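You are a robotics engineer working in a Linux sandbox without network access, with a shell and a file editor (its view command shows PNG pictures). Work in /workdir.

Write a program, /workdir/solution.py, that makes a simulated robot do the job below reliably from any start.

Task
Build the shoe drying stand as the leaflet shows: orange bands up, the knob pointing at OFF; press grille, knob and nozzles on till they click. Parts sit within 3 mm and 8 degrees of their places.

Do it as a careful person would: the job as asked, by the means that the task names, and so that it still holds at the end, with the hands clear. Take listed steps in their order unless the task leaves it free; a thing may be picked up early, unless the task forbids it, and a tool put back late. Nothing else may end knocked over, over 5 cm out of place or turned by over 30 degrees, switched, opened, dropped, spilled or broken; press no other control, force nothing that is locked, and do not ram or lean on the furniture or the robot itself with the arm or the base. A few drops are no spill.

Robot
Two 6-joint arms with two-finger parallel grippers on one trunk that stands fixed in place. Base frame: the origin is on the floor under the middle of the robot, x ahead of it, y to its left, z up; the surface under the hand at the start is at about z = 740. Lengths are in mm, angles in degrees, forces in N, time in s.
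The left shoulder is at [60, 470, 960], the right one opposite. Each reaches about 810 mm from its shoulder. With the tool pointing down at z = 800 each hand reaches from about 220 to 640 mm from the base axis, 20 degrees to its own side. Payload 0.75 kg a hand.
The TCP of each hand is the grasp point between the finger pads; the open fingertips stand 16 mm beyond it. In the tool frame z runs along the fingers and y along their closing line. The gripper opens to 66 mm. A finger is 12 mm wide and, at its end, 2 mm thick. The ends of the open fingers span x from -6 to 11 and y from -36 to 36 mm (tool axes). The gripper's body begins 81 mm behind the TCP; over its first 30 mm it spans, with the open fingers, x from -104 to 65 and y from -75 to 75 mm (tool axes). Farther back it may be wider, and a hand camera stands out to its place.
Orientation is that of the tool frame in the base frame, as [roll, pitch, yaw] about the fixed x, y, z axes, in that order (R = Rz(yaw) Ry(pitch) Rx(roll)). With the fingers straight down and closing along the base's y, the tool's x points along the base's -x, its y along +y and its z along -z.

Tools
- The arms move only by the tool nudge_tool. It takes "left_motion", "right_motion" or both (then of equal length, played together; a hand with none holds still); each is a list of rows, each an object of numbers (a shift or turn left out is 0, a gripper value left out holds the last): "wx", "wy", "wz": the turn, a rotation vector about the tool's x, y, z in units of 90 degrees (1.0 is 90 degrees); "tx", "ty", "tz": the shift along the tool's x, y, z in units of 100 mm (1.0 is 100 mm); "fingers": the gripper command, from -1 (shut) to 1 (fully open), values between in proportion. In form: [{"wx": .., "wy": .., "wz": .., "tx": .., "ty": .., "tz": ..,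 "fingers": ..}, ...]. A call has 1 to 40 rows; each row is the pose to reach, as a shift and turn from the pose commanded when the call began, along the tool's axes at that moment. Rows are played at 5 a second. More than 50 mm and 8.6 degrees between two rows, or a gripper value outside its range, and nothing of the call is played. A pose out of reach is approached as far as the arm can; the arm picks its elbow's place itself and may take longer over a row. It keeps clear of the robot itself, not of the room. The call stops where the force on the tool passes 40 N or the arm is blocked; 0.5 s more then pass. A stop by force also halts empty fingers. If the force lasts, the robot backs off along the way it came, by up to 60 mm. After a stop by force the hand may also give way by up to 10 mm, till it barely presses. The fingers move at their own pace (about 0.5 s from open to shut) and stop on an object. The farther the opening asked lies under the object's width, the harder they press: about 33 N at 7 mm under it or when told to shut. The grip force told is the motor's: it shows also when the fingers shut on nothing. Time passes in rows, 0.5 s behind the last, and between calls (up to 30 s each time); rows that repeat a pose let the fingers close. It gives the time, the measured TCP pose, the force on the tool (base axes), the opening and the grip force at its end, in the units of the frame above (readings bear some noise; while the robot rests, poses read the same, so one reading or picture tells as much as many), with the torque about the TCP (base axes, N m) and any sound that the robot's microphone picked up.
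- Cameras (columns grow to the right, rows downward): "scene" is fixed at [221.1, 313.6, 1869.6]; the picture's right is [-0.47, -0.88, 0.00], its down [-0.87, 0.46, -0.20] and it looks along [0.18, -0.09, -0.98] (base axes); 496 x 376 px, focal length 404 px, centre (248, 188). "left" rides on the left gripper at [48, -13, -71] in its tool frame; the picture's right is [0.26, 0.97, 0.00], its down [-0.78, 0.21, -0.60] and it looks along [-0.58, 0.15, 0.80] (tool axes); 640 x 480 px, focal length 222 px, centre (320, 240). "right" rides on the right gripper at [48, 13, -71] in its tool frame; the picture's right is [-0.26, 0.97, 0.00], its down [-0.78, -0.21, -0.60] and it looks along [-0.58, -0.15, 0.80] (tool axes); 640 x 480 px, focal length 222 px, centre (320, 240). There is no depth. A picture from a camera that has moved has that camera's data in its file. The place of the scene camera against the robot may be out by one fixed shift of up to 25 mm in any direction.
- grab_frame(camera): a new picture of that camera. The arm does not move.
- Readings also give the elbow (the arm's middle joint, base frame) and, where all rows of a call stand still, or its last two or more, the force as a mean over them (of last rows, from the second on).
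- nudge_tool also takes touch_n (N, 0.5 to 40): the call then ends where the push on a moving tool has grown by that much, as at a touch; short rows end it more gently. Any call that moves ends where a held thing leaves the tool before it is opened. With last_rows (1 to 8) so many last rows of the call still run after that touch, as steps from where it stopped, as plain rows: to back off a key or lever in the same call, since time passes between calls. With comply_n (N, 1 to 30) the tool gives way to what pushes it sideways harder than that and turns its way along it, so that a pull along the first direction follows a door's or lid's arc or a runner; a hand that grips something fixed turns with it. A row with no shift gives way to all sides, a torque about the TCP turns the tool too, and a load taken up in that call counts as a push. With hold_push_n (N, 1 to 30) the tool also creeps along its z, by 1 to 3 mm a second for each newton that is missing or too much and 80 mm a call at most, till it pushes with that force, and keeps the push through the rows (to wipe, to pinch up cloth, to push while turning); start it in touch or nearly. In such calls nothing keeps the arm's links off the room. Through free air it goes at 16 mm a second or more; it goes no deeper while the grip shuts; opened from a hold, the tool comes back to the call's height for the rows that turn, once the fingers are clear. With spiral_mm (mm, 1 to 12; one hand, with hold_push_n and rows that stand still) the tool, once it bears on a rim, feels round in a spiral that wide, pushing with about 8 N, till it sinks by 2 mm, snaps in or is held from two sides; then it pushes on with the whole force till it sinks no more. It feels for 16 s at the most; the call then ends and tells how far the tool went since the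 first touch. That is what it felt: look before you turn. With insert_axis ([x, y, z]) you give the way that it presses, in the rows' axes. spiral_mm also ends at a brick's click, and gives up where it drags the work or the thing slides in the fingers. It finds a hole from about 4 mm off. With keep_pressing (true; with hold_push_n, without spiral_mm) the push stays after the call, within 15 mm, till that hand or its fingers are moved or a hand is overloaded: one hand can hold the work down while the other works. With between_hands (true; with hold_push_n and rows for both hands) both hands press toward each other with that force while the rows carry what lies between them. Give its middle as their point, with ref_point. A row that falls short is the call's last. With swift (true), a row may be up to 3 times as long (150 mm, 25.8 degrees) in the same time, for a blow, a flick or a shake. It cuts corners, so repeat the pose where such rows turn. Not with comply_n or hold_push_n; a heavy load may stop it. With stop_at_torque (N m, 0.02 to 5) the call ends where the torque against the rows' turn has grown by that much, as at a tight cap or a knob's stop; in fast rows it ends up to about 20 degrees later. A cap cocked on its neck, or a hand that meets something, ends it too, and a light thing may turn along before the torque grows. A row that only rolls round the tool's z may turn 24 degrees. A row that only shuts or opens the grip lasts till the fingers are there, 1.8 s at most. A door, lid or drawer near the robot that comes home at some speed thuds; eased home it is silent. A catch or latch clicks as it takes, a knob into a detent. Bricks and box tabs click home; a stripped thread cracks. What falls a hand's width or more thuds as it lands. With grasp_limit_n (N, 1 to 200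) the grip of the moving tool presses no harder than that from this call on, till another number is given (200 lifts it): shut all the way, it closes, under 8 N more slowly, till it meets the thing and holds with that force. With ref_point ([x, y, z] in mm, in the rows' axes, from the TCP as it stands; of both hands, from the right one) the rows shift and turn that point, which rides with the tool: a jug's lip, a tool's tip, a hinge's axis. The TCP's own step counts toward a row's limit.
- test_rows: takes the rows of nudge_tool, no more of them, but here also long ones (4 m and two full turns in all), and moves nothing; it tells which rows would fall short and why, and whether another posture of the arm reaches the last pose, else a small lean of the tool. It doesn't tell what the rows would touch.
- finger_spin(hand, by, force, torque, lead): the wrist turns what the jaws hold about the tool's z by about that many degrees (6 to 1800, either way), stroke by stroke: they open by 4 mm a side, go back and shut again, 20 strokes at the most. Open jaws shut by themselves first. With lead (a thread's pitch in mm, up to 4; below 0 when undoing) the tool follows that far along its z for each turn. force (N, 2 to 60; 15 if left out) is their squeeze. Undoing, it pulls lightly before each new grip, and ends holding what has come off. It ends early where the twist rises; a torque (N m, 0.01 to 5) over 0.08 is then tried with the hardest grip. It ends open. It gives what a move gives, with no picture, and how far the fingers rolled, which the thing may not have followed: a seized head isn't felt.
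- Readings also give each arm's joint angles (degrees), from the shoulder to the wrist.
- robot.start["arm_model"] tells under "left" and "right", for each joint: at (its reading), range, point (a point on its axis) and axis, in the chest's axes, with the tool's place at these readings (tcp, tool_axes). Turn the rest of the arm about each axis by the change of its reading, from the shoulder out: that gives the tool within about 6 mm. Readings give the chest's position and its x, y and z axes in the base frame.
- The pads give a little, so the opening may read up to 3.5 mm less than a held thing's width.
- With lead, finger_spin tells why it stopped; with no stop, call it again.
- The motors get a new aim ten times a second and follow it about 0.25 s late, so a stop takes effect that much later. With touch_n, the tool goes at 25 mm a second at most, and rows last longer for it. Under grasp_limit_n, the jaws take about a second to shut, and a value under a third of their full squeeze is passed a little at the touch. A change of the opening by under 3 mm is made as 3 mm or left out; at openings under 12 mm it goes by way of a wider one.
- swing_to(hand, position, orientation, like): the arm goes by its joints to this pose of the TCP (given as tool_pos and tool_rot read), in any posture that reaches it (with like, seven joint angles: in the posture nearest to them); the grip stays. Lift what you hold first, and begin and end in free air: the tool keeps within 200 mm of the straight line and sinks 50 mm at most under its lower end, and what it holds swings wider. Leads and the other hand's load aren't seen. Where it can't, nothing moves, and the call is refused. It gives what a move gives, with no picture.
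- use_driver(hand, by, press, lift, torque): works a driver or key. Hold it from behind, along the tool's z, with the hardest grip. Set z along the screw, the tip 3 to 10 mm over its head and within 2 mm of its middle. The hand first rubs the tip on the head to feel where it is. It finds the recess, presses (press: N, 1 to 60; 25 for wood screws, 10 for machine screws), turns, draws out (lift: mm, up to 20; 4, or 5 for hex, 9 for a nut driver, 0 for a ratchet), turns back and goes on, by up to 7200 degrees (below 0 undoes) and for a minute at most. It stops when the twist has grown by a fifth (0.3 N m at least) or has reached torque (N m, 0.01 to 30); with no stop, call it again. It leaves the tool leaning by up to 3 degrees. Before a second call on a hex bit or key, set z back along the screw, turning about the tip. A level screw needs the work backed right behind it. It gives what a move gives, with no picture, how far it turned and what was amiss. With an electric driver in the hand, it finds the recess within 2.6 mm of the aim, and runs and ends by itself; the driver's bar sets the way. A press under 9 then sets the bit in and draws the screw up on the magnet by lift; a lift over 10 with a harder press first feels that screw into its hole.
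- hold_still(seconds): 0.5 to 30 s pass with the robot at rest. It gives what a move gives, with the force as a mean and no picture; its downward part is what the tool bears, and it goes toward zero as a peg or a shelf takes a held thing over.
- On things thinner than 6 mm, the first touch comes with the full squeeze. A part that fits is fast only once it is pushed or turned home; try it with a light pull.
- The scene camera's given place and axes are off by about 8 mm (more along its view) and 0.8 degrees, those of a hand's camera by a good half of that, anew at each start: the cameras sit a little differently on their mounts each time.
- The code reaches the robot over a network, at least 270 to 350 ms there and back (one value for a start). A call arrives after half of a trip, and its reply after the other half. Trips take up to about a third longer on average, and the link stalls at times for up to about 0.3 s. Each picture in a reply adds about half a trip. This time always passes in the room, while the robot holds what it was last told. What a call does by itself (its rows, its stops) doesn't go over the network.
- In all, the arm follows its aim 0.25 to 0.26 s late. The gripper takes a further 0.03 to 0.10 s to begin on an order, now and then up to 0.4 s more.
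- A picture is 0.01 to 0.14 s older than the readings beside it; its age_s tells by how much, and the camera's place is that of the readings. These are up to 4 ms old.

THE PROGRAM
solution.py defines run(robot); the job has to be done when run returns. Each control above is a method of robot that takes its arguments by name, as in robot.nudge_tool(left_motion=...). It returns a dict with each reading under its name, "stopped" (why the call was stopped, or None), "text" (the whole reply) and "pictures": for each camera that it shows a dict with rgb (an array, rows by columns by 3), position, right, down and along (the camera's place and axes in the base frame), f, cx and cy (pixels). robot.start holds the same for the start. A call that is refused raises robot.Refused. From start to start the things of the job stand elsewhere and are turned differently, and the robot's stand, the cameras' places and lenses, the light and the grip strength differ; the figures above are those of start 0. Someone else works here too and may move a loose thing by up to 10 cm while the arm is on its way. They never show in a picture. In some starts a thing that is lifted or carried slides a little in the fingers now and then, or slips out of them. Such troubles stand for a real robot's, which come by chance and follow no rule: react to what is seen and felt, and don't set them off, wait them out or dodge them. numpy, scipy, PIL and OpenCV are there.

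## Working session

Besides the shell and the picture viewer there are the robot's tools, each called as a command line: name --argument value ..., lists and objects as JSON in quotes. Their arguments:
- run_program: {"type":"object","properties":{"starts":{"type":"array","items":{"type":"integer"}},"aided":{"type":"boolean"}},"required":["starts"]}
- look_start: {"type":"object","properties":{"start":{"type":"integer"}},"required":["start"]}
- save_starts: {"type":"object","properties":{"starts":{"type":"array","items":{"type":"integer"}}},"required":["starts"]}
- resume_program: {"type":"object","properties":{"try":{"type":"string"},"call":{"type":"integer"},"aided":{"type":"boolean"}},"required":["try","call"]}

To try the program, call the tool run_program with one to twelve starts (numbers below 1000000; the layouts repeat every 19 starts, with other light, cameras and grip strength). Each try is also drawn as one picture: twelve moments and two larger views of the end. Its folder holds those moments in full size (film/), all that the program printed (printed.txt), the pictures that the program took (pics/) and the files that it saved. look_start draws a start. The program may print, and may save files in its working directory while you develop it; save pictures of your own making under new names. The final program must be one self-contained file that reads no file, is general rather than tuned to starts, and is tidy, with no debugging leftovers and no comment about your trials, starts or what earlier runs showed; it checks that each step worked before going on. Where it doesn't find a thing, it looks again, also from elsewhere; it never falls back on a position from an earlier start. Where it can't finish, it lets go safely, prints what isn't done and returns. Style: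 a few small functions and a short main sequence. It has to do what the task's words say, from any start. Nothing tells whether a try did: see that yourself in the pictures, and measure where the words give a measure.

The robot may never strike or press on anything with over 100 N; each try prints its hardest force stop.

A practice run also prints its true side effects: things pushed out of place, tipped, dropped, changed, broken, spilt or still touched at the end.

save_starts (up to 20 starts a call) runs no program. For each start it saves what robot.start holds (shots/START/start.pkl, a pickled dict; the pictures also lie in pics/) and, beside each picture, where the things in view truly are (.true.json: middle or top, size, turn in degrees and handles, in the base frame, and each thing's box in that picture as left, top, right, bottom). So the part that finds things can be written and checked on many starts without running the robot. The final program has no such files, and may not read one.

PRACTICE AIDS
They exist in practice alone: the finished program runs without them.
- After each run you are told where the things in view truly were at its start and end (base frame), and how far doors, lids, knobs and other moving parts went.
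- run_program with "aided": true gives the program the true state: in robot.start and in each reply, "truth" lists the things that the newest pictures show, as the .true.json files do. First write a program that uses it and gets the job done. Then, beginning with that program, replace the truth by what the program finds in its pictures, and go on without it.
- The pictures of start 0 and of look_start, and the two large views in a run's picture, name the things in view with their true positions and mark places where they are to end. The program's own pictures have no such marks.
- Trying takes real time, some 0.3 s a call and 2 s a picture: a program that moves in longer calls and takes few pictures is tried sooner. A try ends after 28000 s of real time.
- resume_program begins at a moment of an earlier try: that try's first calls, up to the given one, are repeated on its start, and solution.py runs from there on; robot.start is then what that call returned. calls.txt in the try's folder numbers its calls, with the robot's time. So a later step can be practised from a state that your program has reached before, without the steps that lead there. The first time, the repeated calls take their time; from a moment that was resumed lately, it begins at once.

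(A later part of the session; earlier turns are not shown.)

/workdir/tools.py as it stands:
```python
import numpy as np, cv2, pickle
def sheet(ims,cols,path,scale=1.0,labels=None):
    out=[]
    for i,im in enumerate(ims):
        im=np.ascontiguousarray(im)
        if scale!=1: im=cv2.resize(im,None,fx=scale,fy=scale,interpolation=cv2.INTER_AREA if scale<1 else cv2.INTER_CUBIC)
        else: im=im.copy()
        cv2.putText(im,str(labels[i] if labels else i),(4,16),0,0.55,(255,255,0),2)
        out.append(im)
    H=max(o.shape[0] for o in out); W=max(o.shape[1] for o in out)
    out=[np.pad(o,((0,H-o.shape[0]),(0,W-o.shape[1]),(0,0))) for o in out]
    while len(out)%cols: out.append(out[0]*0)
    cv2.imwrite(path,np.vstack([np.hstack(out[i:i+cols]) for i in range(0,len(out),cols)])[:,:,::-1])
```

View /workdir/v/a.png

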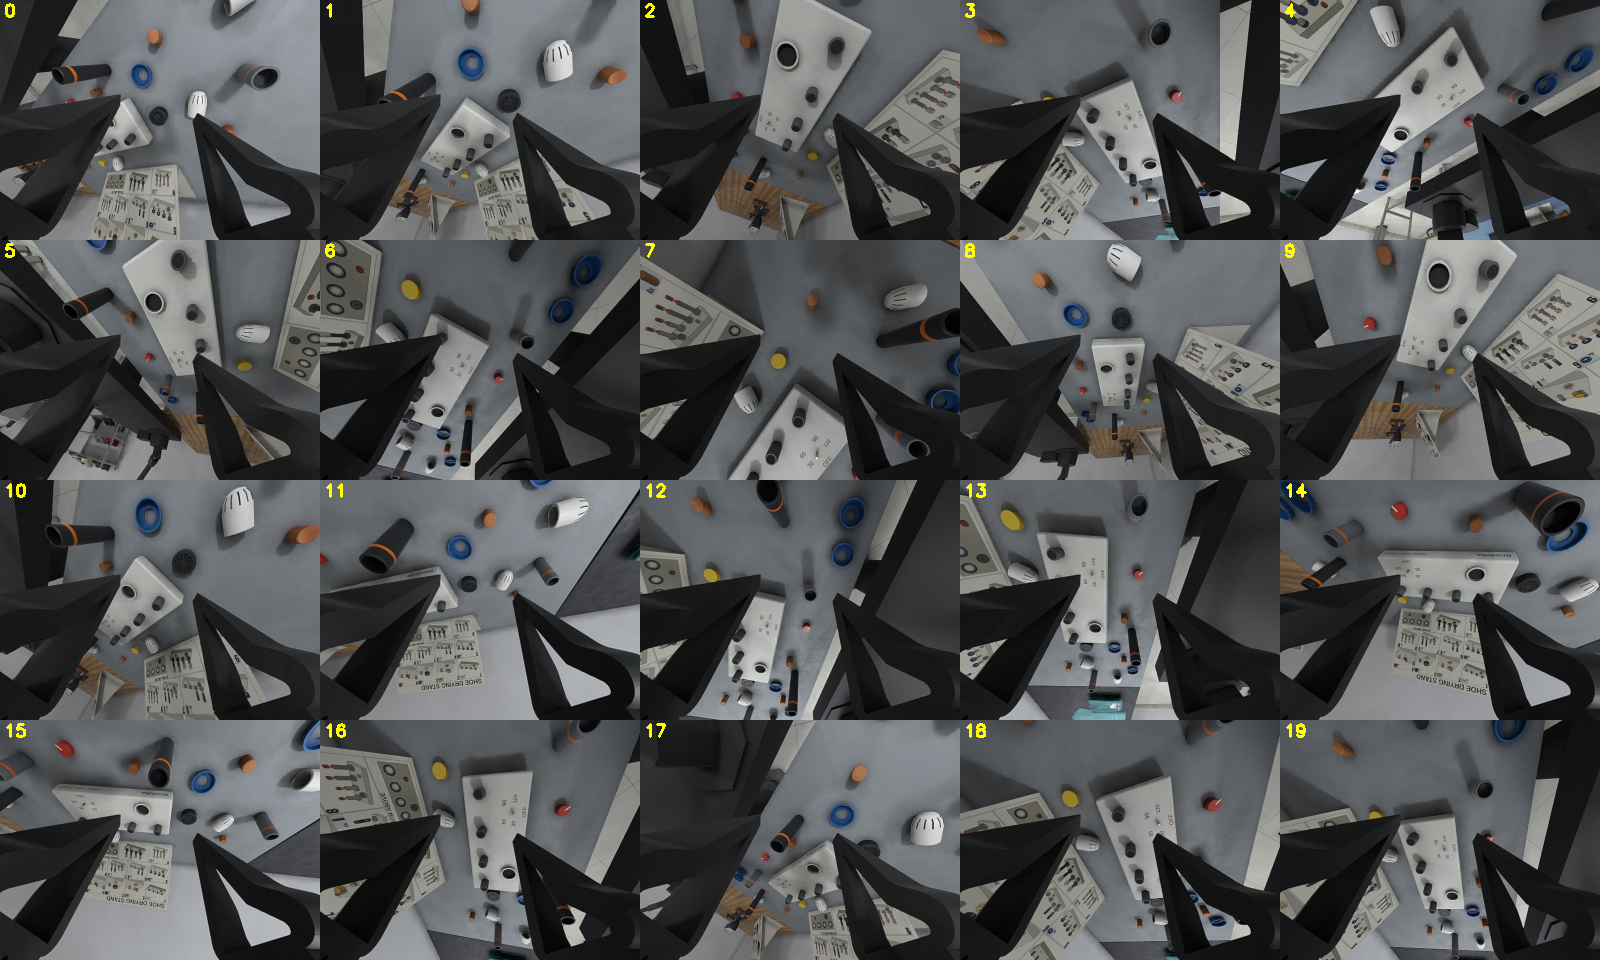

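```bash
cd /workdir; python3 -c "
from tools import *
d=pickle.load(open('runs/004_start0/log.pkl','rb'))
L=d['log']
g=lambda i,x,y,w,h,s: cv2.resize(L[i]['pic']['rgb'][y:y+h,x:x+w],None,fx=s,fy=s,interpolation=cv2.INTER_CUBIC)
sheet([g(2,210,0,260,200,3),g(1,260,40,260,200,3),g(7,260,280,260,200,3),g(10,240,0,260,200,3)],2,'v/a.png')
"
```

```text
(no output)
```

View /workdir/v/a.png

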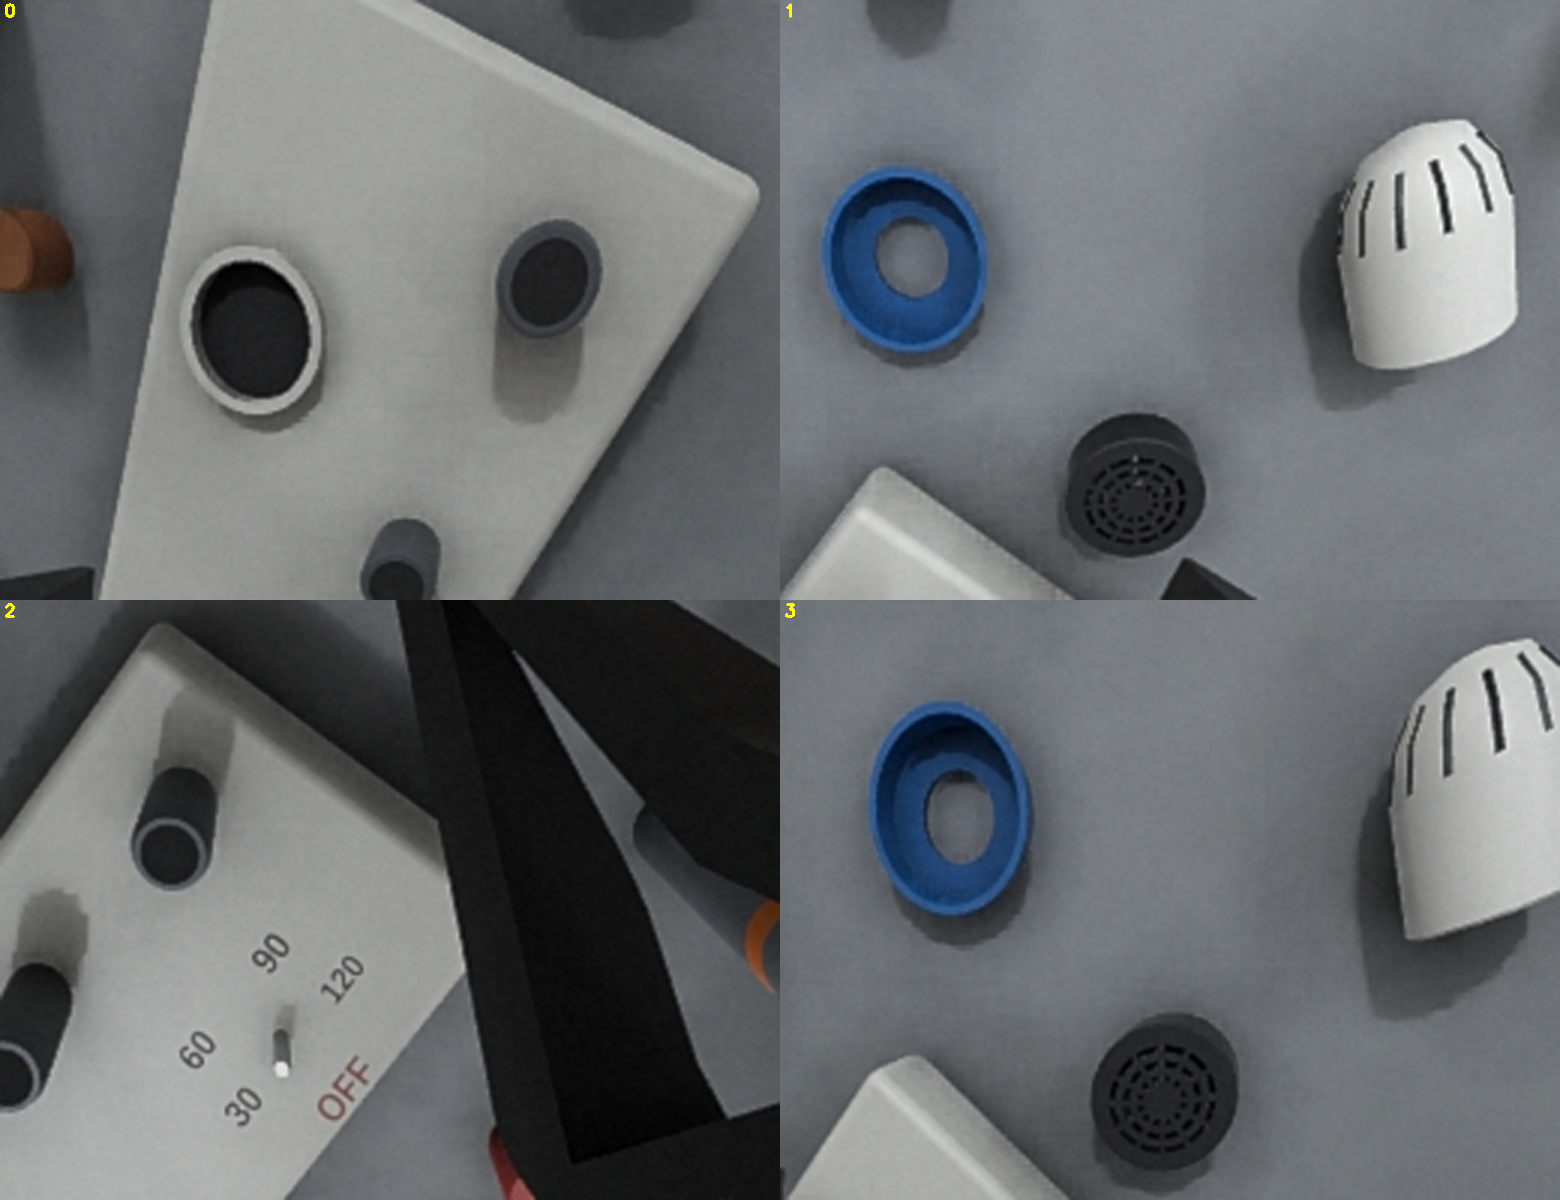

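```bash
cd /workdir
cat > ba.py <<'EOF'
import numpy as np, cv2, pickle
from scipy.spatial.transform import Rotation as Rot
from scipy.optimize import least_squares
from tools import *
def cam(p):
    return np.array([p['right'],p['down'],p['along']],float).T, np.array(p['position'],float)
def orth(R):
    u,_,v=np.linalg.svd(R); return u@v
def proj(R,c,P,f=222.2,cx=319.5,cy=239.5):
    q=(P-c)@R; return q[...,:2]/q[...,2:]*f+[cx,cy], q[...,2]
def blobs(rgb):
    x=cv2.GaussianBlur(rgb,(0,0),0.8); hsv=cv2.cvtColor(x,cv2.COLOR_RGB2HSV)
    h,s,v=[hsv[...,i].astype(int) for i in range(3)]
    M={'drip cup':(h>95)&(h<120)&(s>130)&(v>25),'cedar insert':(h>6)&(h<16)&(s>130)&(v>45),'air filter':(h>19)&(h<32)&(s>140)&(v>60)}
    out=[]
    for k,m in M.items():
        cs,_=cv2.findContours(m.astype(np.uint8),cv2.RETR_EXTERNAL,cv2.CHAIN_APPROX_NONE)
        for c in cs:
            hl=cv2.convexHull(c); a=cv2.contourArea(hl)
            if a<40: continue
            x0,y0,w,hh=cv2.boundingRect(c)
            if x0<1 or y0<1 or x0+w>638 or y0+hh>478: continue
            m_=cv2.moments(hl); out.append((k,np.array([m_['m10'],m_['m01']])/m_['m00'],a))
    return out
if __name__=='__main__':
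  for run in ('004_start0','004_start15'):
    d=pickle.load(open(f'runs/{run}/log.pkl','rb'))
    T=d['truth']; res=[]
    for i,l in enumerate(d['log']):
        R,c=cam(l['pic']); R=orth(R); B=blobs(l['pic']['rgb'])
        P=np.array([t['centre'] for t in T]); N=[t['name'] for t in T]; S=np.array([t['size'] for t in T])
        pairs=[]
        u,z=proj(R,c,P)
        for k,b,a in B:
            dd=[np.linalg.norm(u[j]-b) if N[j]==k and z[j]>50 and 0.5<a/((S[j,0]*222/z[j])**2*0.8)<2.5 else 1e9 for j in range(len(T))]
            j=np.argmin(dd)
            if dd[j]<40: pairs.append((j,b))
        if len(pairs)<2: res.append(None); continue
        J=[p[0] for p in pairs]; U=np.array([p[1] for p in pairs])
        def f(x):
            return np.r_[(proj(Rot.from_rotvec(x[:3]).as_matrix()@R,c+x[3:],P[J])[0]-U).ravel(),x[:3]/0.08,x[3:]/10]
        s=least_squares(f,np.zeros(6),loss='soft_l1')
        res.append((Rot.from_rotvec(s.x[:3]).as_matrix()@R,c+s.x[3:]))
        if i%3==0: print(i,l['hand'],len(pairs),np.round(np.degrees(s.x[:3]),1),np.round(s.x[3:],1),np.round(np.abs(s.fun[:-6]).mean(),1))
    pickle.dump(res,open(f'runs/{run}/init.pkl','wb'))
EOF
python3 ba.py
```

```text
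0 left 5 [-4.8 -1.1  1.7] [-2.5  1.1 -4.4] 0.7
6 left 6 [-2.3  4.2  1.3] [ 8.5  7.3 -6.5] 3.9
9 left 3 [-3.   2.3  2. ] [-0.2  3.7 -4.3] 0.2
12 left 8 [-1.1  3.9  1.1] [ 5.7  5.1 -6.4] 1.7
15 left 4 [-4.4  1.6  2. ] [-0.5 -2.8 -8.7] 0.2
18 left 4 [-2.2  3.4  1.6] [ 3.5  3.8 -5.9] 0.2
21 left 4 [-5.9  1.8  2.4] [-6.8 11.3  1.5] 0.7
24 left 4 [-4.1 -0.7  2.1] [-2.8  2.1 -8.5] 0.4
27 left 3 [-3.2  1.3  2.3] [-0.5  4.6 -4.6] 0.3
30 left 3 [-3.   3.2  1.9] [ 3.7 10.1 -0.6] 0.2
33 left 3 [-2.9  3.5  2.4] [ 0.4  2.6 -4.4] 0.1
36 left 2 [-3.4  1.7  1. ] [2.2 5.  4.5] 0.1
39 left 2 [-5.1  3.6  1.9] [-1.8 16.4 -7.1] 0.1
42 left 3 [-4.5 -1.4  2.4] [-0.2 -0.2 -6.7] 0.3
45 right 2 [ 1.2  1.3 -2.8] [-0.4  0.5 -1.5] 0.1
48 right 4 [ 0.9  0.6 -2.5] [-0.7 -1.7 -1.9] 0.6
51 right 3 [ 0.7  0.3 -2.3] [ 0.4 -2.5 -2.8] 0.1
54 right 5 [-0.6  0.2 -3. ] [-4.9  7.6 -4.1] 2.4
60 right 2 [ 2.1  1.4 -2.6] [-11.4  -2.7   6.1] 0.2
66 right 2 [ 1.8  1.9 -2.6] [-0.9 -0.8  0.6] 0.0
69 right 3 [ 1.5  1.5 -2.6] [-1.5  0.3 -0.6] 0.0
72 right 3 [ 2.   2.  -4.2] [ 2.5  3.2 -7.3] 0.7
75 right 4 [ 2.   1.4 -2.6] [ 2.3 -0.4 -5.8] 0.4
78 right 4 [ 2.1  2.5 -1.9] [ 6.9 -2.6 -4.6] 10.3
84 right 5 [ 4.4  5.2 -0.7] [ 30.8 -15.5  -9.8] 4.4
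87 right 3 [-2.9  3.3 -4.3] [-1.2 30.7 22.5] 0.5
0 left 5 [ 2.2 -0.3  4.9] [ -1.4  -2.5 -11.7] 0.2
6 left 6 [1.5 3.8 4.7] [ 17.   -4.5 -17.7] 5.7
9 left 2 [ 0.3 -1.1  5. ] [ 0.5 -1.4  0.3] 0.1
12 left 5 [-0.2  0.5  4.8] [ -0.6   3.8 -13.5] 4.9
15 left 5 [-1.1  0.1  4.8] [ 7.5  2.  -4.3] 0.1
21 left 2 [ 1.5 -0.3  4.1] [ 1.4  4.2 -0.3] 0.2
24 left 8 [ 0.2 -0.3  5. ] [ 2.9 -7.7 -8.4] 4.9
30 left 2 [-0.4 -4.5 -7.1] [ 4.6 21.3  4.7] 11.4
33 left 2 [-1.3 -0.2  4.8] [ 4.3 -1.7 -9.9] 0.0
36 left 3 [ 3.5 -1.3  4.8] [  1.3 -13.4  -3.4] 0.7
42 left 5 [1.  0.2 4.6] [ 6.1 -0.7 -7. ] 0.2
45 right 2 [ 4.4  0.6 -3.4] [ 0.3  2.9 -4.1] 0.0
48 right 7 [ 3.1 -0.6 -3.7] [-10.    6.8  -5.3] 2.2
51 right 2 [ 3.3  0.2 -4.1] [ 0.6  2.6 -3. ] 0.1
54 right 5 [ 2.4  1.2 -3.8] [-5.  12.2 -2.7] 0.8
60 right 2 [ 4.7  2.2 -2.6] [-1.   3.4 -0.4] 0.0
66 right 3 [ 2.1  0.8 -3.5] [-6.3 16.4 -1.3] 0.2
75 right 2 [ 4.6  2.1 -4.5] [-0.3  2.4  0.2] 0.1
78 right 2 [ 2.2 -3.1 -2.7] [-1.8 11.5  1.2] 4.2
84 right 5 [ 4.   1.6 -3.9] [ 0.6  4.4 -1.6] 0.6
87 right 4 [ 4.4  0.7 -3.6] [-6.8  6.1 -1.8] 0.5
```

```bash
cd /workdir; cat > ba2.py <<'EOF'
from ba import *
import sys
LUM=np.array([.3,.5,.2]); BLUE=np.array([-1,0,1.]); WARM=np.array([1,0,-1.]); 
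G0=dict(cup_r0=25,cup_r1=28,cup_h=15,cup_hole=13,cup_t=2,ced_r=12,ced_h=30,fil_r=18,fil_h=19,tube_r=15,short_h=85,long_h=130,
        sx0=-127,sx1=-42,sx2=42,sx3=127,sy=35,sp_r=12,sp_disc=9.5,sp_h=77,top=45,wx=-95,wy=-35,w_in=19,w_out=23,w_h=53,L=170,W=75,bev=2,kx=85,ky=-35,k_h=59)
def ring(r,z,n=32,c=(0,0)):
    a=np.arange(n)*2*np.pi/n
    return np.c_[c[0]+r*np.cos(a),c[1]+r*np.sin(a),np.full(n,z,float)]
def parts(name,g):
    """list of (points, w, mode) ; mode hull"""
    if name=='drip cup': return [(np.r_[ring(g['cup_r0'],0),ring(g['cup_r1'],g['cup_h'])],BLUE)]
    if name=='cedar insert': return [(np.r_[ring(g['ced_r'],0,20),ring(g['ced_r'],g['ced_h'],20)],WARM)]
    if name=='air filter': return [(np.r_[ring(g['fil_r'],0),ring(g['fil_r'],g['fil_h'])],WARM)]
    if name=='long air tube': return [(np.r_[ring(g['tube_r'],0,20),ring(g['tube_r'],g['long_h'],20)],-LUM)]
    if name=='drying stand base':
        o=[]
        for i in range(4):
            c=(g['sx%d'%i],g['sy'])
            o.append((np.r_[ring(g['sp_r'],g['top'],20,c),ring(g['sp_r'],g['sp_h'],20,c)],-LUM))
        o.append((ring(g['w_in'],g['w_h'],32,(g['wx'],g['wy'])),-LUM))
        b=g['bev']; L,W,t=g['L'],g['W'],g['top']
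        P=[(sx*l,sy*w,z) for sx in(-1,1) for sy in(-1,1) for l,w,z in((L-b,W-b,t),(L,W-b,t-b),(L-b,W,t-b),(L,W-b,b),(L-b,W,b))]
        o.append((np.array(P,float),LUM))
        return o
    return []
def samples(U,step=4):
    h=cv2.convexHull(U.astype(np.float32),returnPoints=False)[:,0]
    a,b=h,np.roll(h,-1); out=[]
    ctr=U[h].mean(0)
    for i,j in zip(a,b):
        d=U[j]-U[i]; l=np.linalg.norm(d)
        if l<1e-3: continue
        n=np.array([d[1],-d[0]])/l
        if n@(U[i]-ctr)<0: n=-n
        k=max(1,min(int(l/step),25))
        for t in (np.arange(k)+.5)/k: out.append((i,j,t,*n))
    return np.array(out)
def search(img,mask,u,n,w,k):
    s=np.arange(-k-1,k+1.01,0.5)
    X=(u[:,None]+n[:,None]*s[None,:,None]).astype(np.float32)
    v=cv2.remap(img,X[...,0],X[...,1],cv2.INTER_LINEAR)@w
    m=cv2.remap(mask,X[...,0],X[...,1],cv2.INTER_NEAREST,borderValue=1).max(1)
    g=v[:,:-2]-v[:,2:]; s=s[1:-1]
    j=np.argmax((g*np.exp(-.5*(s/k)**2))[:,1:-1],1)+1
    I=np.arange(len(u)); a,b,c=g[I,j-1],g[I,j],g[I,j+1]
    off=s[j]+0.5*np.clip(0.5*(a-c)/np.minimum(a-2*b+c,-1e-6),-1,1)
    return off,(b>6)&(m==0)&(b>=a)&(b>=c)
def world(P,o): return Rot.from_euler('z',o[2],degrees=True).apply(P)+[o[0],o[1],740]
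def match(img,mask,R,c,names,O,g,k):
    out=[]
    for oi,nm in enumerate(names):
        for pi,(P,w) in enumerate(parts(nm,g)):
            Pw=world(P,O[oi]); U,z=proj(R,c,Pw)
            if z.min()<25 or (np.abs(U-[320,240])>[320,240]).any(1).all(): continue
            S=samples(U); i,j,t=S[:,0].astype(int),S[:,1].astype(int),S[:,2:3]; n=S[:,3:]
            u=proj(R,c,Pw[i]*(1-t)+Pw[j]*t)[0]
            off,ok=search(img,mask,u,n,w,k)
            if ok.sum()>3: out.append((oi,pi,i[ok],j[ok],t[ok],n[ok],(u+n*off[:,None])[ok]))
    return out
def fingermask(L,h):
    m=np.percentile(np.array([l['pic']['rgb'].max(2) for l in L if l['hand']==h]),85,axis=0)<62
    return cv2.dilate(m.astype(np.uint8),np.ones((5,5)))
def pts(M,names,O,g):
    cache={}
    out=[]
    for oi,pi,i,j,t,n,u in M:
        if oi not in cache: cache[oi]=[world(P,O[oi]) for P,w in parts(names[oi],g)]
        P=cache[oi][pi]; out.append(P[i]*(1-t)+P[j]*t)
    return np.concatenate(out)
def refine(R,c,P,n,u,f=222.2):
    def r(x): return np.r_[((proj(Rot.from_rotvec(x[:3]).as_matrix()@R,c+x[3:],P,f)[0]-u)*n).sum(1),x[:3]/.1,x[3:]/30]
    s=least_squares(r,np.zeros(6),loss='cauchy',f_scale=.6,x_scale=[.01]*3+[1]*3)
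    return Rot.from_rotvec(s.x[:3]).as_matrix()@R,c+s.x[3:],s.fun[:-6]
def draw(rgb,R,c,names,O,g,s=2):
    im=cv2.resize(rgb,None,fx=s,fy=s,interpolation=cv2.INTER_CUBIC)
    for oi,nm in enumerate(names):
        for P,w in parts(nm,g):
            U,z=proj(R,c,world(P,O[oi]))
            if z.min()>25: cv2.polylines(im,[cv2.convexHull((((U+.5)*s-.5)*16).astype(np.int32))],True,(0,255,0),1,cv2.LINE_AA,4)
    return im
if __name__=='__main__':
    run='004_start0'
    d=pickle.load(open(f'runs/{run}/log.pkl','rb')); init=pickle.load(open(f'runs/{run}/init.pkl','rb'))
    T=d['truth']; names=[t['name'] for t in T]; O=np.array([[*t['centre'][:2],t['yaw']] for t in T])
    sheet([draw(d['log'][i]['pic']['rgb'],*init[i],names,O,G0,1.25) for i in (0,12,18,15)],2,'v/a.png')
EOF
python3 ba2.py
```

```text
(no output)
```

View /workdir/v/a.png

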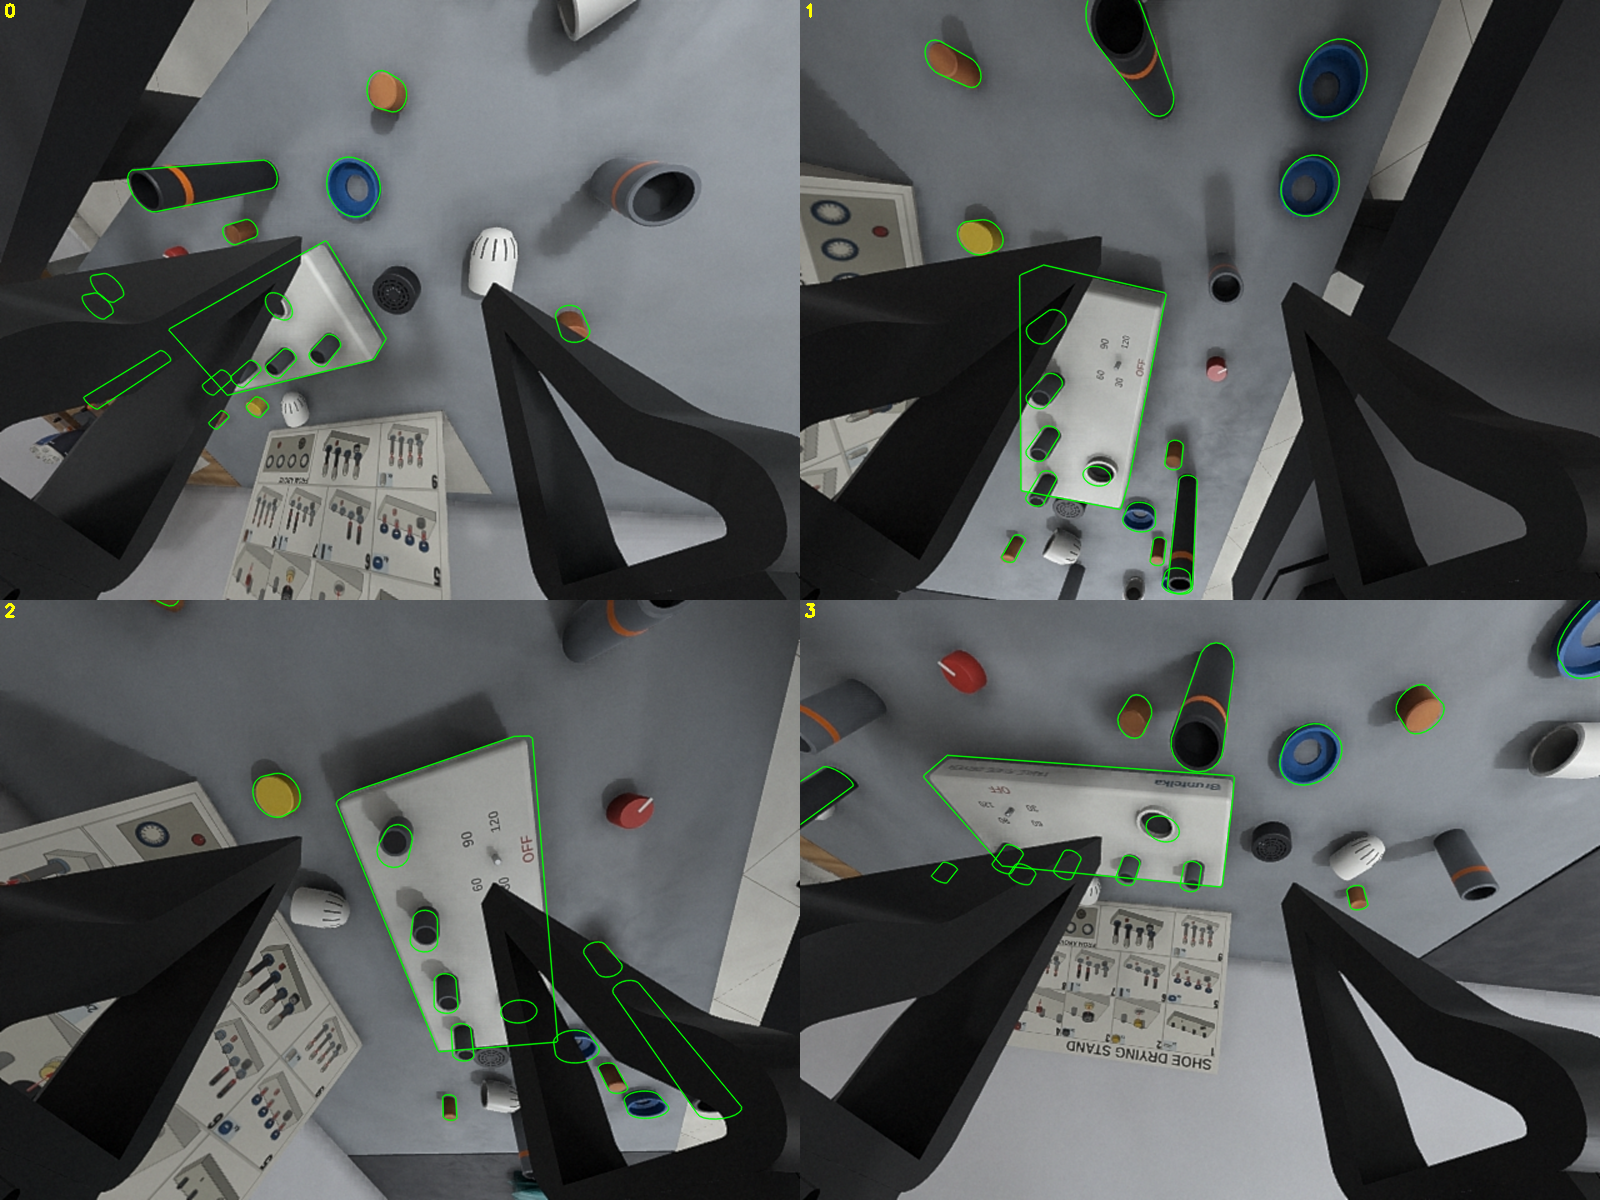

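```bash
cd /workdir; cat > kin.py <<'EOF'
import numpy as np
from scipy.spatial.transform import Rotation as Rot
def rv(v): return Rot.from_rotvec(v).as_matrix()
def joints(r,h):
    """canonical joints (rad): azimuth, shoulder, elbow, roll, pitch, spin, same signs for both arms"""
    q=np.radians(np.delete(r[h+'_joint angles'],2))
    if h=='left': q=q*[-1,1,1,-1,1,-1]
    return q
AX=np.eye(3)[[2,1,1,0,1,0]]
LINK=np.array([[0,0,0],[60,0,300],[0,0,0],[300,0,0],[0,0,0],[200,0,0.]])
TOOL=np.array([[0,0,-1],[0,1,0],[1,0,0.]]).T
def fk(q,h,full=False):
    R=np.eye(3); p=np.array([60,470 if h=='left' else -470,960.]); P=[];A=[]
    for i in range(6):
        P.append(p); A.append(R@AX[i])
        R=R@rv(AX[i]*(q[i]-(np.pi/2 if i==2 else 0)*0 + (-np.pi/2 if i==2 else 0))); p=p+R@LINK[i]
    return (R@TOOL,p,np.array(P),np.array(A)) if full else (R@TOOL,p)
EOF
cat > ba3.py <<'EOF'
from ba2 import *
from kin import *
from scipy.sparse import lil_matrix
run=sys.argv[1]
d=pickle.load(open(f'runs/{run}/log.pkl','rb')); init=pickle.load(open(f'runs/{run}/init.pkl','rb')); L=d['log']
T=d['truth']; names=[t['name'] for t in T]; O0=np.array([[*t['centre'][:2],t['yaw']] for t in T]); O=O0.copy()
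g=dict(G0); g.update(wx=-90,wy=-30,sx0=-126,sx3=126,top=42)
try: g.update(pickle.load(open('geom.pkl','rb')))
except Exception: pass
for l in L[::15]:
    R,p=fk(joints(l['r'],l['hand']),l['hand']); print(np.round(p-l['r'][l['hand']+'_tool_pos'],1),np.round(np.degrees((Rot.from_matrix(R)*Rot.from_euler('xyz',l['r'][l['hand']+'_tool_rot'],degrees=True).inv()).as_rotvec()),2))
poses=[None]*len(L)
for h in('left','right'):
    I=[i for i,l in enumerate(L) if l['hand']==h]
    def model(x,i):
        q=joints(L[i]['r'],h); R0,p0=fk(q,h); Rc,c=cam(L[i]['pic']); Rc=orth(Rc)
        R1,p1=fk(q+x[:6],h); return R1@R0.T@Rc,p1+R1@R0.T@(c-p0)+R1@x[6:9]
    def f(x):
        o=[x[:6]/.1,x[6:]/10]
        for i in I:
            if init[i]:
                R,c=model(x,i); o+=[np.degrees(Rot.from_matrix(R@init[i][0].T).as_rotvec())/.7,(c-init[i][1])/4]
        return np.concatenate(o)
    s=least_squares(f,np.zeros(9),loss='cauchy'); print(h,np.round(np.degrees(s.x[:6]),1),s.x[6:].round(1))
    for i in I: poses[i]=model(s.x,i)
masks={h:fingermask(L,h) for h in('left','right')}
imgs=[l['pic']['rgb'].astype(np.float32) for l in L]
keys=[k for k in g if k not in('cup_hole','cup_t','short_h','sp_disc','w_out','kx','ky','k_h')]
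for it,ks in enumerate([(8,6,4),(4,3),(3,2),(2,)]):
    Ms=[]
    for i,l in enumerate(L):
        for k in ks:
            M=match(imgs[i],masks[l['hand']],*poses[i],names,O,g,k)
            R,c,r=refine(*poses[i],pts(M,names,O,g),np.concatenate([m[5] for m in M]),np.concatenate([m[6] for m in M])); poses[i]=(R,c)
        Ms.append(M)
    # joint gauss-newton (Schur by dense normal equations)
    for _ in range(3):
        ng=len(keys); no=len(O)*3; N=ng+no+3; H=np.zeros((N,N)); b=np.zeros(N); allr=[]; back=[]
        base=[[world(P,O[oi]) for P,w in parts(nm,g)] for oi,nm in enumerate(names)]
        var=[]
        for k in keys:
            g2=dict(g); g2[k]+=.05; var.append([[world(P,O[oi]) for P,w in parts(nm,g2)] for oi,nm in enumerate(names)])
        for j in range(3):
            O2=O.copy(); O2[:,j]+=.05; var.append([[world(P,O2[oi]) for P,w in parts(nm,g)] for oi,nm in enumerate(names)])
        covs=[]
        for i,M in enumerate(Ms):
            n=np.concatenate([m[5] for m in M]); u=np.concatenate([m[6] for m in M]); oid=np.concatenate([[m[0]]*len(m[5]) for m in M])
            PP=lambda B:np.concatenate([B[m[0]][m[1]][m[2]]*(1-m[4])+B[m[0]][m[1]][m[3]]*m[4] for m in M])
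            R,c=poses[i]; res=lambda P,R=R,c=c:((proj(R,c,P)[0]-u)*n).sum(1)
            P=PP(base); r=res(P); J=np.zeros((len(r),N))
            for j in range(ng): J[:,j]=(res(PP(var[j]))-r)/.05
            for j in range(3): J[np.arange(len(r)),ng+oid*3+j]=(res(PP(var[ng+j]))-r)/.05
            uu=(u-[319.5,239.5])/222.2
            J[:,-1]=(uu*n).sum(1); J[:,-2]=(uu*n).sum(1)*(uu**2).sum(1); J[:,-3]=1
            Jp=np.array([(res(P,rv(e*1e-4)@R)-r)/1e-4 for e in np.eye(3)]+[(res(P,R,c+e*.02)-r)/.02 for e in np.eye(3)]).T
            w=1/(1+(r/.5)**2); A=Jp.T@(Jp*w[:,None]); Ai=np.linalg.inv(A+np.eye(6)*1e-6); B=Jp.T@(J*w[:,None]); gp=Jp.T@(w*r)
            H+=J.T@(J*w[:,None])-B.T@Ai@B; b+=J.T@(w*r)-B.T@Ai@gp; back.append((Ai,B,gp)); allr.append(r); covs.append(Ai)
        pw=np.r_[np.full(ng,.01),np.full(no,30.),1e-3,1e-3,1e-3]; b[ng:ng+no]+=30*(O-O0).ravel()
        free=-np.linalg.solve(H+np.diag(pw),b); pw[-3:]=1e9
        dx=-np.linalg.solve(H+np.diag(pw),b)
        for j,k in enumerate(keys): g[k]+=dx[j]
        O+=dx[ng:ng+no].reshape(-1,3)
        for i,(Ai,B,gp) in enumerate(back):
            e=-Ai@(gp+B@dx); poses[i]=(rv(e[:3])@poses[i][0],poses[i][1]+e[3:])
    print(it,'median res',np.median(np.abs(np.concatenate(allr))),'bias,k1,df',free[-3:].round(2))
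print({k:round(float(v),1) for k,v in g.items()}); print((O-O0).round(1).T)
pickle.dump(g,open('geom.pkl','wb'))
pickle.dump(dict(poses=poses,covs=covs,O=O,frac=[(np.abs(r)<.5).mean() for r in allr],n=[len(r) for r in allr]),open(f'runs/{run}/ba.pkl','wb'))
EOF
export OMP_NUM_THREADS=1; time python3 ba3.py 004_start0; python3 ba3.py 004_start15
```

```text
[ 0.   0.5 -0.9] [-0.01  0.11 -0.02]
[ 0.1  0.1 -0.2] [-0.03  0.07  0.08]
[ 0.2  0.  -0.9] [ 0.06 -0.03 -0.02]
[ 0.4  0.  -0.6] [-0.05  0.06  0.05]
[ 0.4  0.5 -0.7] [-0.02  0.03  0.05]
[0.3 0.3 0.2] [-0.06 -0.1   0.07]
left [ 1.7  0.   0.  -4.3  1.   0.9] [0.9 2.9 3.8]
right [-0.4  0.  -0.4  1.6  0.1  2. ] [ 2.1 -2.2  2.9]
0 median res 0.28121647163737196 bias,k1,df [-0.18  0.01  0.  ]
1 median res 0.20577605528199167 bias,k1,df [-0.15 -0.05 -0.12]
2 median res 0.17104798893938683 bias,k1,df [-0.14 -0.04 -0.13]
3 median res 0.17031701831369114 bias,k1,df [-0.14 -0.04 -0.12]
{'cup_r0': 25.4, 'cup_r1': 28.2, 'cup_h': 13.5, 'cup_hole': 13.0, 'cup_t': 2.0, 'ced_r': 11.7, 'ced_h': 27.2, 'fil_r': 18.0, 'fil_h': 16.1, 'tube_r': 15.8, 'short_h': 85.0, 'long_h': 127.4, 'sx0': -131.9, 'sx1': -43.9, 'sx2': 44.2, 'sx3': 132.1, 'sy': 31.9, 'sp_r': 12.2, 'sp_disc': 9.5, 'sp_h': 73.0, 'top': 44.5, 'wx': -88.8, 'wy': -38.4, 'w_in': 18.2, 'w_out': 23.0, 'w_h': 51.4, 'L': 169.7, 'W': 74.8, 'bev': 4.5, 'kx': 85.0, 'ky': -35.0, 'k_h': 59.0}
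[[ 0.3 -0.2  0.  -0.3  0.2  0.  -0.   0.2  0.1 -0.1 -0.   0.2 -0.  -0.2
   0.   0. ]
 [-0.3 -0.1  0.   0.5  0.1  0.   0.  -0.2 -0.1 -0.   0.   0.2  0.1 -0.2
   0.   0. ]
 [-0.1 -0.   0.   0.  -0.   0.   0.  -0.   0.  -0.  -0.  -0.   0.   0.
   0.   0. ]]
[ 0.3  0.2 -0.1] [ 0.09 -0.05 -0.04]
[ 0.2  0.  -0.3] [0.02 0.09 0.07]
[ 0.5 -0.3 -0.2] [-0.02 -0.02 -0.09]
[-0.1  0.4 -1. ] [-0.1   0.06  0.02]
[ 0.3  0.2 -0.5] [-0.07 -0.01  0.06]
[ 0.4  0.6 -0.3] [-0.04 -0.02  0.1 ]
left [-0.4  0.1  0.7  0.9 -1.  -5.6] [-3.1  6.3  3.5]
right [ 0.2  0.3  0.8  2.6 -3.7  3.4] [ 2.4 -3.9 -5.7]
0 median res 0.1965210768388472 bias,k1,df [-0.1  -0.05 -0.02]
1 median res 0.17394729594163344 bias,k1,df [-0.1  -0.04 -0.  ]
2 median res 0.15589974798144526 bias,k1,df [-0.1  -0.05 -0.02]
3 median res 0.15490544495167283 bias,k1,df [-0.1  -0.04 -0.01]
{'cup_r0': 26.1, 'cup_r1': 28.1, 'cup_h': 13.7, 'cup_hole': 13.0, 'cup_t': 2.0, 'ced_r': 11.8, 'ced_h': 27.7, 'fil_r': 17.9, 'fil_h': 16.6, 'tube_r': 15.9, 'short_h': 85.0, 'long_h': 127.7, 'sx0': -131.8, 'sx1': -43.8, 'sx2': 44.2, 'sx3': 132.2, 'sy': 31.4, 'sp_r': 12.3, 'sp_disc': 9.5, 'sp_h': 73.6, 'top': 44.7, 'wx': -87.8, 'wy': -40.6, 'w_in': 18.6, 'w_out': 23.0, 'w_h': 52.6, 'L': 170.0, 'W': 75.2, 'bev': 5.3, 'kx': 85.0, 'ky': -35.0, 'k_h': 59.0}
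[[ 0.7 -0.1  0.   0.  -0.2  0.   0.  -0.4 -0.4  0.   0.   0.2  0.1  0.
   0.   0. ]
 [ 0.3 -0.2  0.   0.4  0.1  0.   0.  -0.4  0.1 -0.2 -0.2 -0.1  0.1  0.
   0.   0. ]
 [-0.1  0.   0.   0.  -0.   0.   0.   0.  -0.   0.   0.  -0.   0.   0.
   0.   0. ]]
real	0m16.392s
user	0m15.901s
sys	0m0.441s
```

```bash
cd /workdir; export OMP_NUM_THREADS=1; sed -i "s/(L,W-b,b),(L-b,W,b))/(L,W-b,g['bevb']),(L-b,W,g['bevb']),(L-b,W-b,0))/; s/bev=2,/bev=2,bevb=2,/" ba2.py; sed -i "s/keys=\[k for k in g if k not in(/g.update(cup_h=15,ced_h=30,fil_h=19,long_h=130)\nkeys=[k for k in g if k not in('cup_h','ced_h','fil_h','long_h',/" ba3.py; for i in 1 2; do python3 ba3.py 004_start0 | grep -v '^\[\|^ '|tail -2;  python3 ba3.py 004_start15 | grep -v '^\[\|^ '|tail -2; done
cat > ov.py <<'EOF'
from ba2 import *
run='004_start15'
d=pickle.load(open(f'runs/{run}/log.pkl','rb')); B=pickle.load(open(f'runs/{run}/ba.pkl','rb')); L=d['log']; g=pickle.load(open('geom.pkl','rb'))
names=[t['name'] for t in d['truth']]
def crop(i,P,half=40,s=5):
    R,c=B['poses'][i]; u=proj(R,c,P)[0].astype(int)
    im=draw(L[i]['pic']['rgb'],R,c,names,B['O'],g,s); im=np.pad(im,((half*s,)*2,(half*s,)*2,(0,0)))
    return im[u[1]*s:(u[1]+2*half)*s,u[0]*s:(u[0]+2*half)*s]
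masks={h:fingermask(L,h) for h in('left','right')}
out=[]
for P in [world(np.array([-88,-40,50.]),B['O'][0]),world(np.array([132,32,60.]),B['O'][0]),world(np.array([0,0,15.]),B['O'][3])]:
    sc=[]
    for i,l in enumerate(L):
        u,z=proj(*B['poses'][i],P)
        if z>0 and 30<u[0]<610 and 30<u[1]<450 and not masks[l['hand']][int(u[1])-20:int(u[1])+20,int(u[0])-20:int(u[0])+20].any(): sc.append((z,i))
    sc.sort(); out+=[crop(i,P) for z,i in sc[:8:2]]
sheet(out,4,'v/a.png')
EOF
python3 ov.py
```

```text
3 median res 0.1660793469292644 bias,k1,df [-0.23 -0.03  0.14]
{'cup_r0': 24.7, 'cup_r1': 28.2, 'cup_h': 15.0, 'cup_hole': 13.0, 'cup_t': 2.0, 'ced_r': 11.2, 'ced_h': 30.0, 'fil_r': 17.3, 'fil_h': 19.0, 'tube_r': 15.7, 'short_h': 85.0, 'long_h': 130.0, 'sx0': -132.1, 'sx1': -44.0, 'sx2': 44.1, 'sx3': 132.1, 'sy': 32.0, 'sp_r': 12.2, 'sp_disc': 9.5, 'sp_h': 74.7, 'top': 46.0, 'wx': -88.0, 'wy': -39.9, 'w_in': 18.4, 'w_out': 23.0, 'w_h': 54.0, 'L': 170.0, 'W': 74.9, 'bev': 4.4, 'bevb': 8.3, 'kx': 85.0, 'ky': -35.0, 'k_h': 59.0}
3 median res 0.15056868103502852 bias,k1,df [-0.18  0.04  0.29]
{'cup_r0': 25.2, 'cup_r1': 28.2, 'cup_h': 15.0, 'cup_hole': 13.0, 'cup_t': 2.0, 'ced_r': 11.5, 'ced_h': 30.0, 'fil_r': 17.4, 'fil_h': 19.0, 'tube_r': 15.8, 'short_h': 85.0, 'long_h': 130.0, 'sx0': -132.0, 'sx1': -44.0, 'sx2': 44.1, 'sx3': 132.2, 'sy': 31.7, 'sp_r': 12.2, 'sp_disc': 9.5, 'sp_h': 75.4, 'top': 46.3, 'wx': -87.9, 'wy': -40.3, 'w_in': 18.6, 'w_out': 23.0, 'w_h': 54.3, 'L': 170.2, 'W': 75.3, 'bev': 4.9, 'bevb': 8.9, 'kx': 85.0, 'ky': -35.0, 'k_h': 59.0}
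3 median res 0.16674859574729178 bias,k1,df [-0.23 -0.03  0.13]
{'cup_r0': 24.4, 'cup_r1': 28.3, 'cup_h': 15.0, 'cup_hole': 13.0, 'cup_t': 2.0, 'ced_r': 11.2, 'ced_h': 30.0, 'fil_r': 17.3, 'fil_h': 19.0, 'tube_r': 15.7, 'short_h': 85.0, 'long_h': 130.0, 'sx0': -132.1, 'sx1': -44.0, 'sx2': 44.1, 'sx3': 132.1, 'sy': 32.0, 'sp_r': 12.2, 'sp_disc': 9.5, 'sp_h': 74.7, 'top': 46.0, 'wx': -88.0, 'wy': -39.9, 'w_in': 18.4, 'w_out': 23.0, 'w_h': 54.0, 'L': 170.0, 'W': 74.9, 'bev': 4.4, 'bevb': 8.3, 'kx': 85.0, 'ky': -35.0, 'k_h': 59.0}
3 median res 0.15138127991027328 bias,k1,df [-0.18  0.04  0.29]
{'cup_r0': 25.2, 'cup_r1': 28.2, 'cup_h': 15.0, 'cup_hole': 13.0, 'cup_t': 2.0, 'ced_r': 11.5, 'ced_h': 30.0, 'fil_r': 17.4, 'fil_h': 19.0, 'tube_r': 15.8, 'short_h': 85.0, 'long_h': 130.0, 'sx0': -132.0, 'sx1': -44.0, 'sx2': 44.1, 'sx3': 132.2, 'sy': 31.7, 'sp_r': 12.2, 'sp_disc': 9.5, 'sp_h': 75.4, 'top': 46.3, 'wx': -87.9, 'wy': -40.3, 'w_in': 18.6, 'w_out': 23.0, 'w_h': 54.2, 'L': 170.2, 'W': 75.3, 'bev': 4.9, 'bevb': 8.9, 'kx': 85.0, 'ky': -35.0, 'k_h': 59.0}
```

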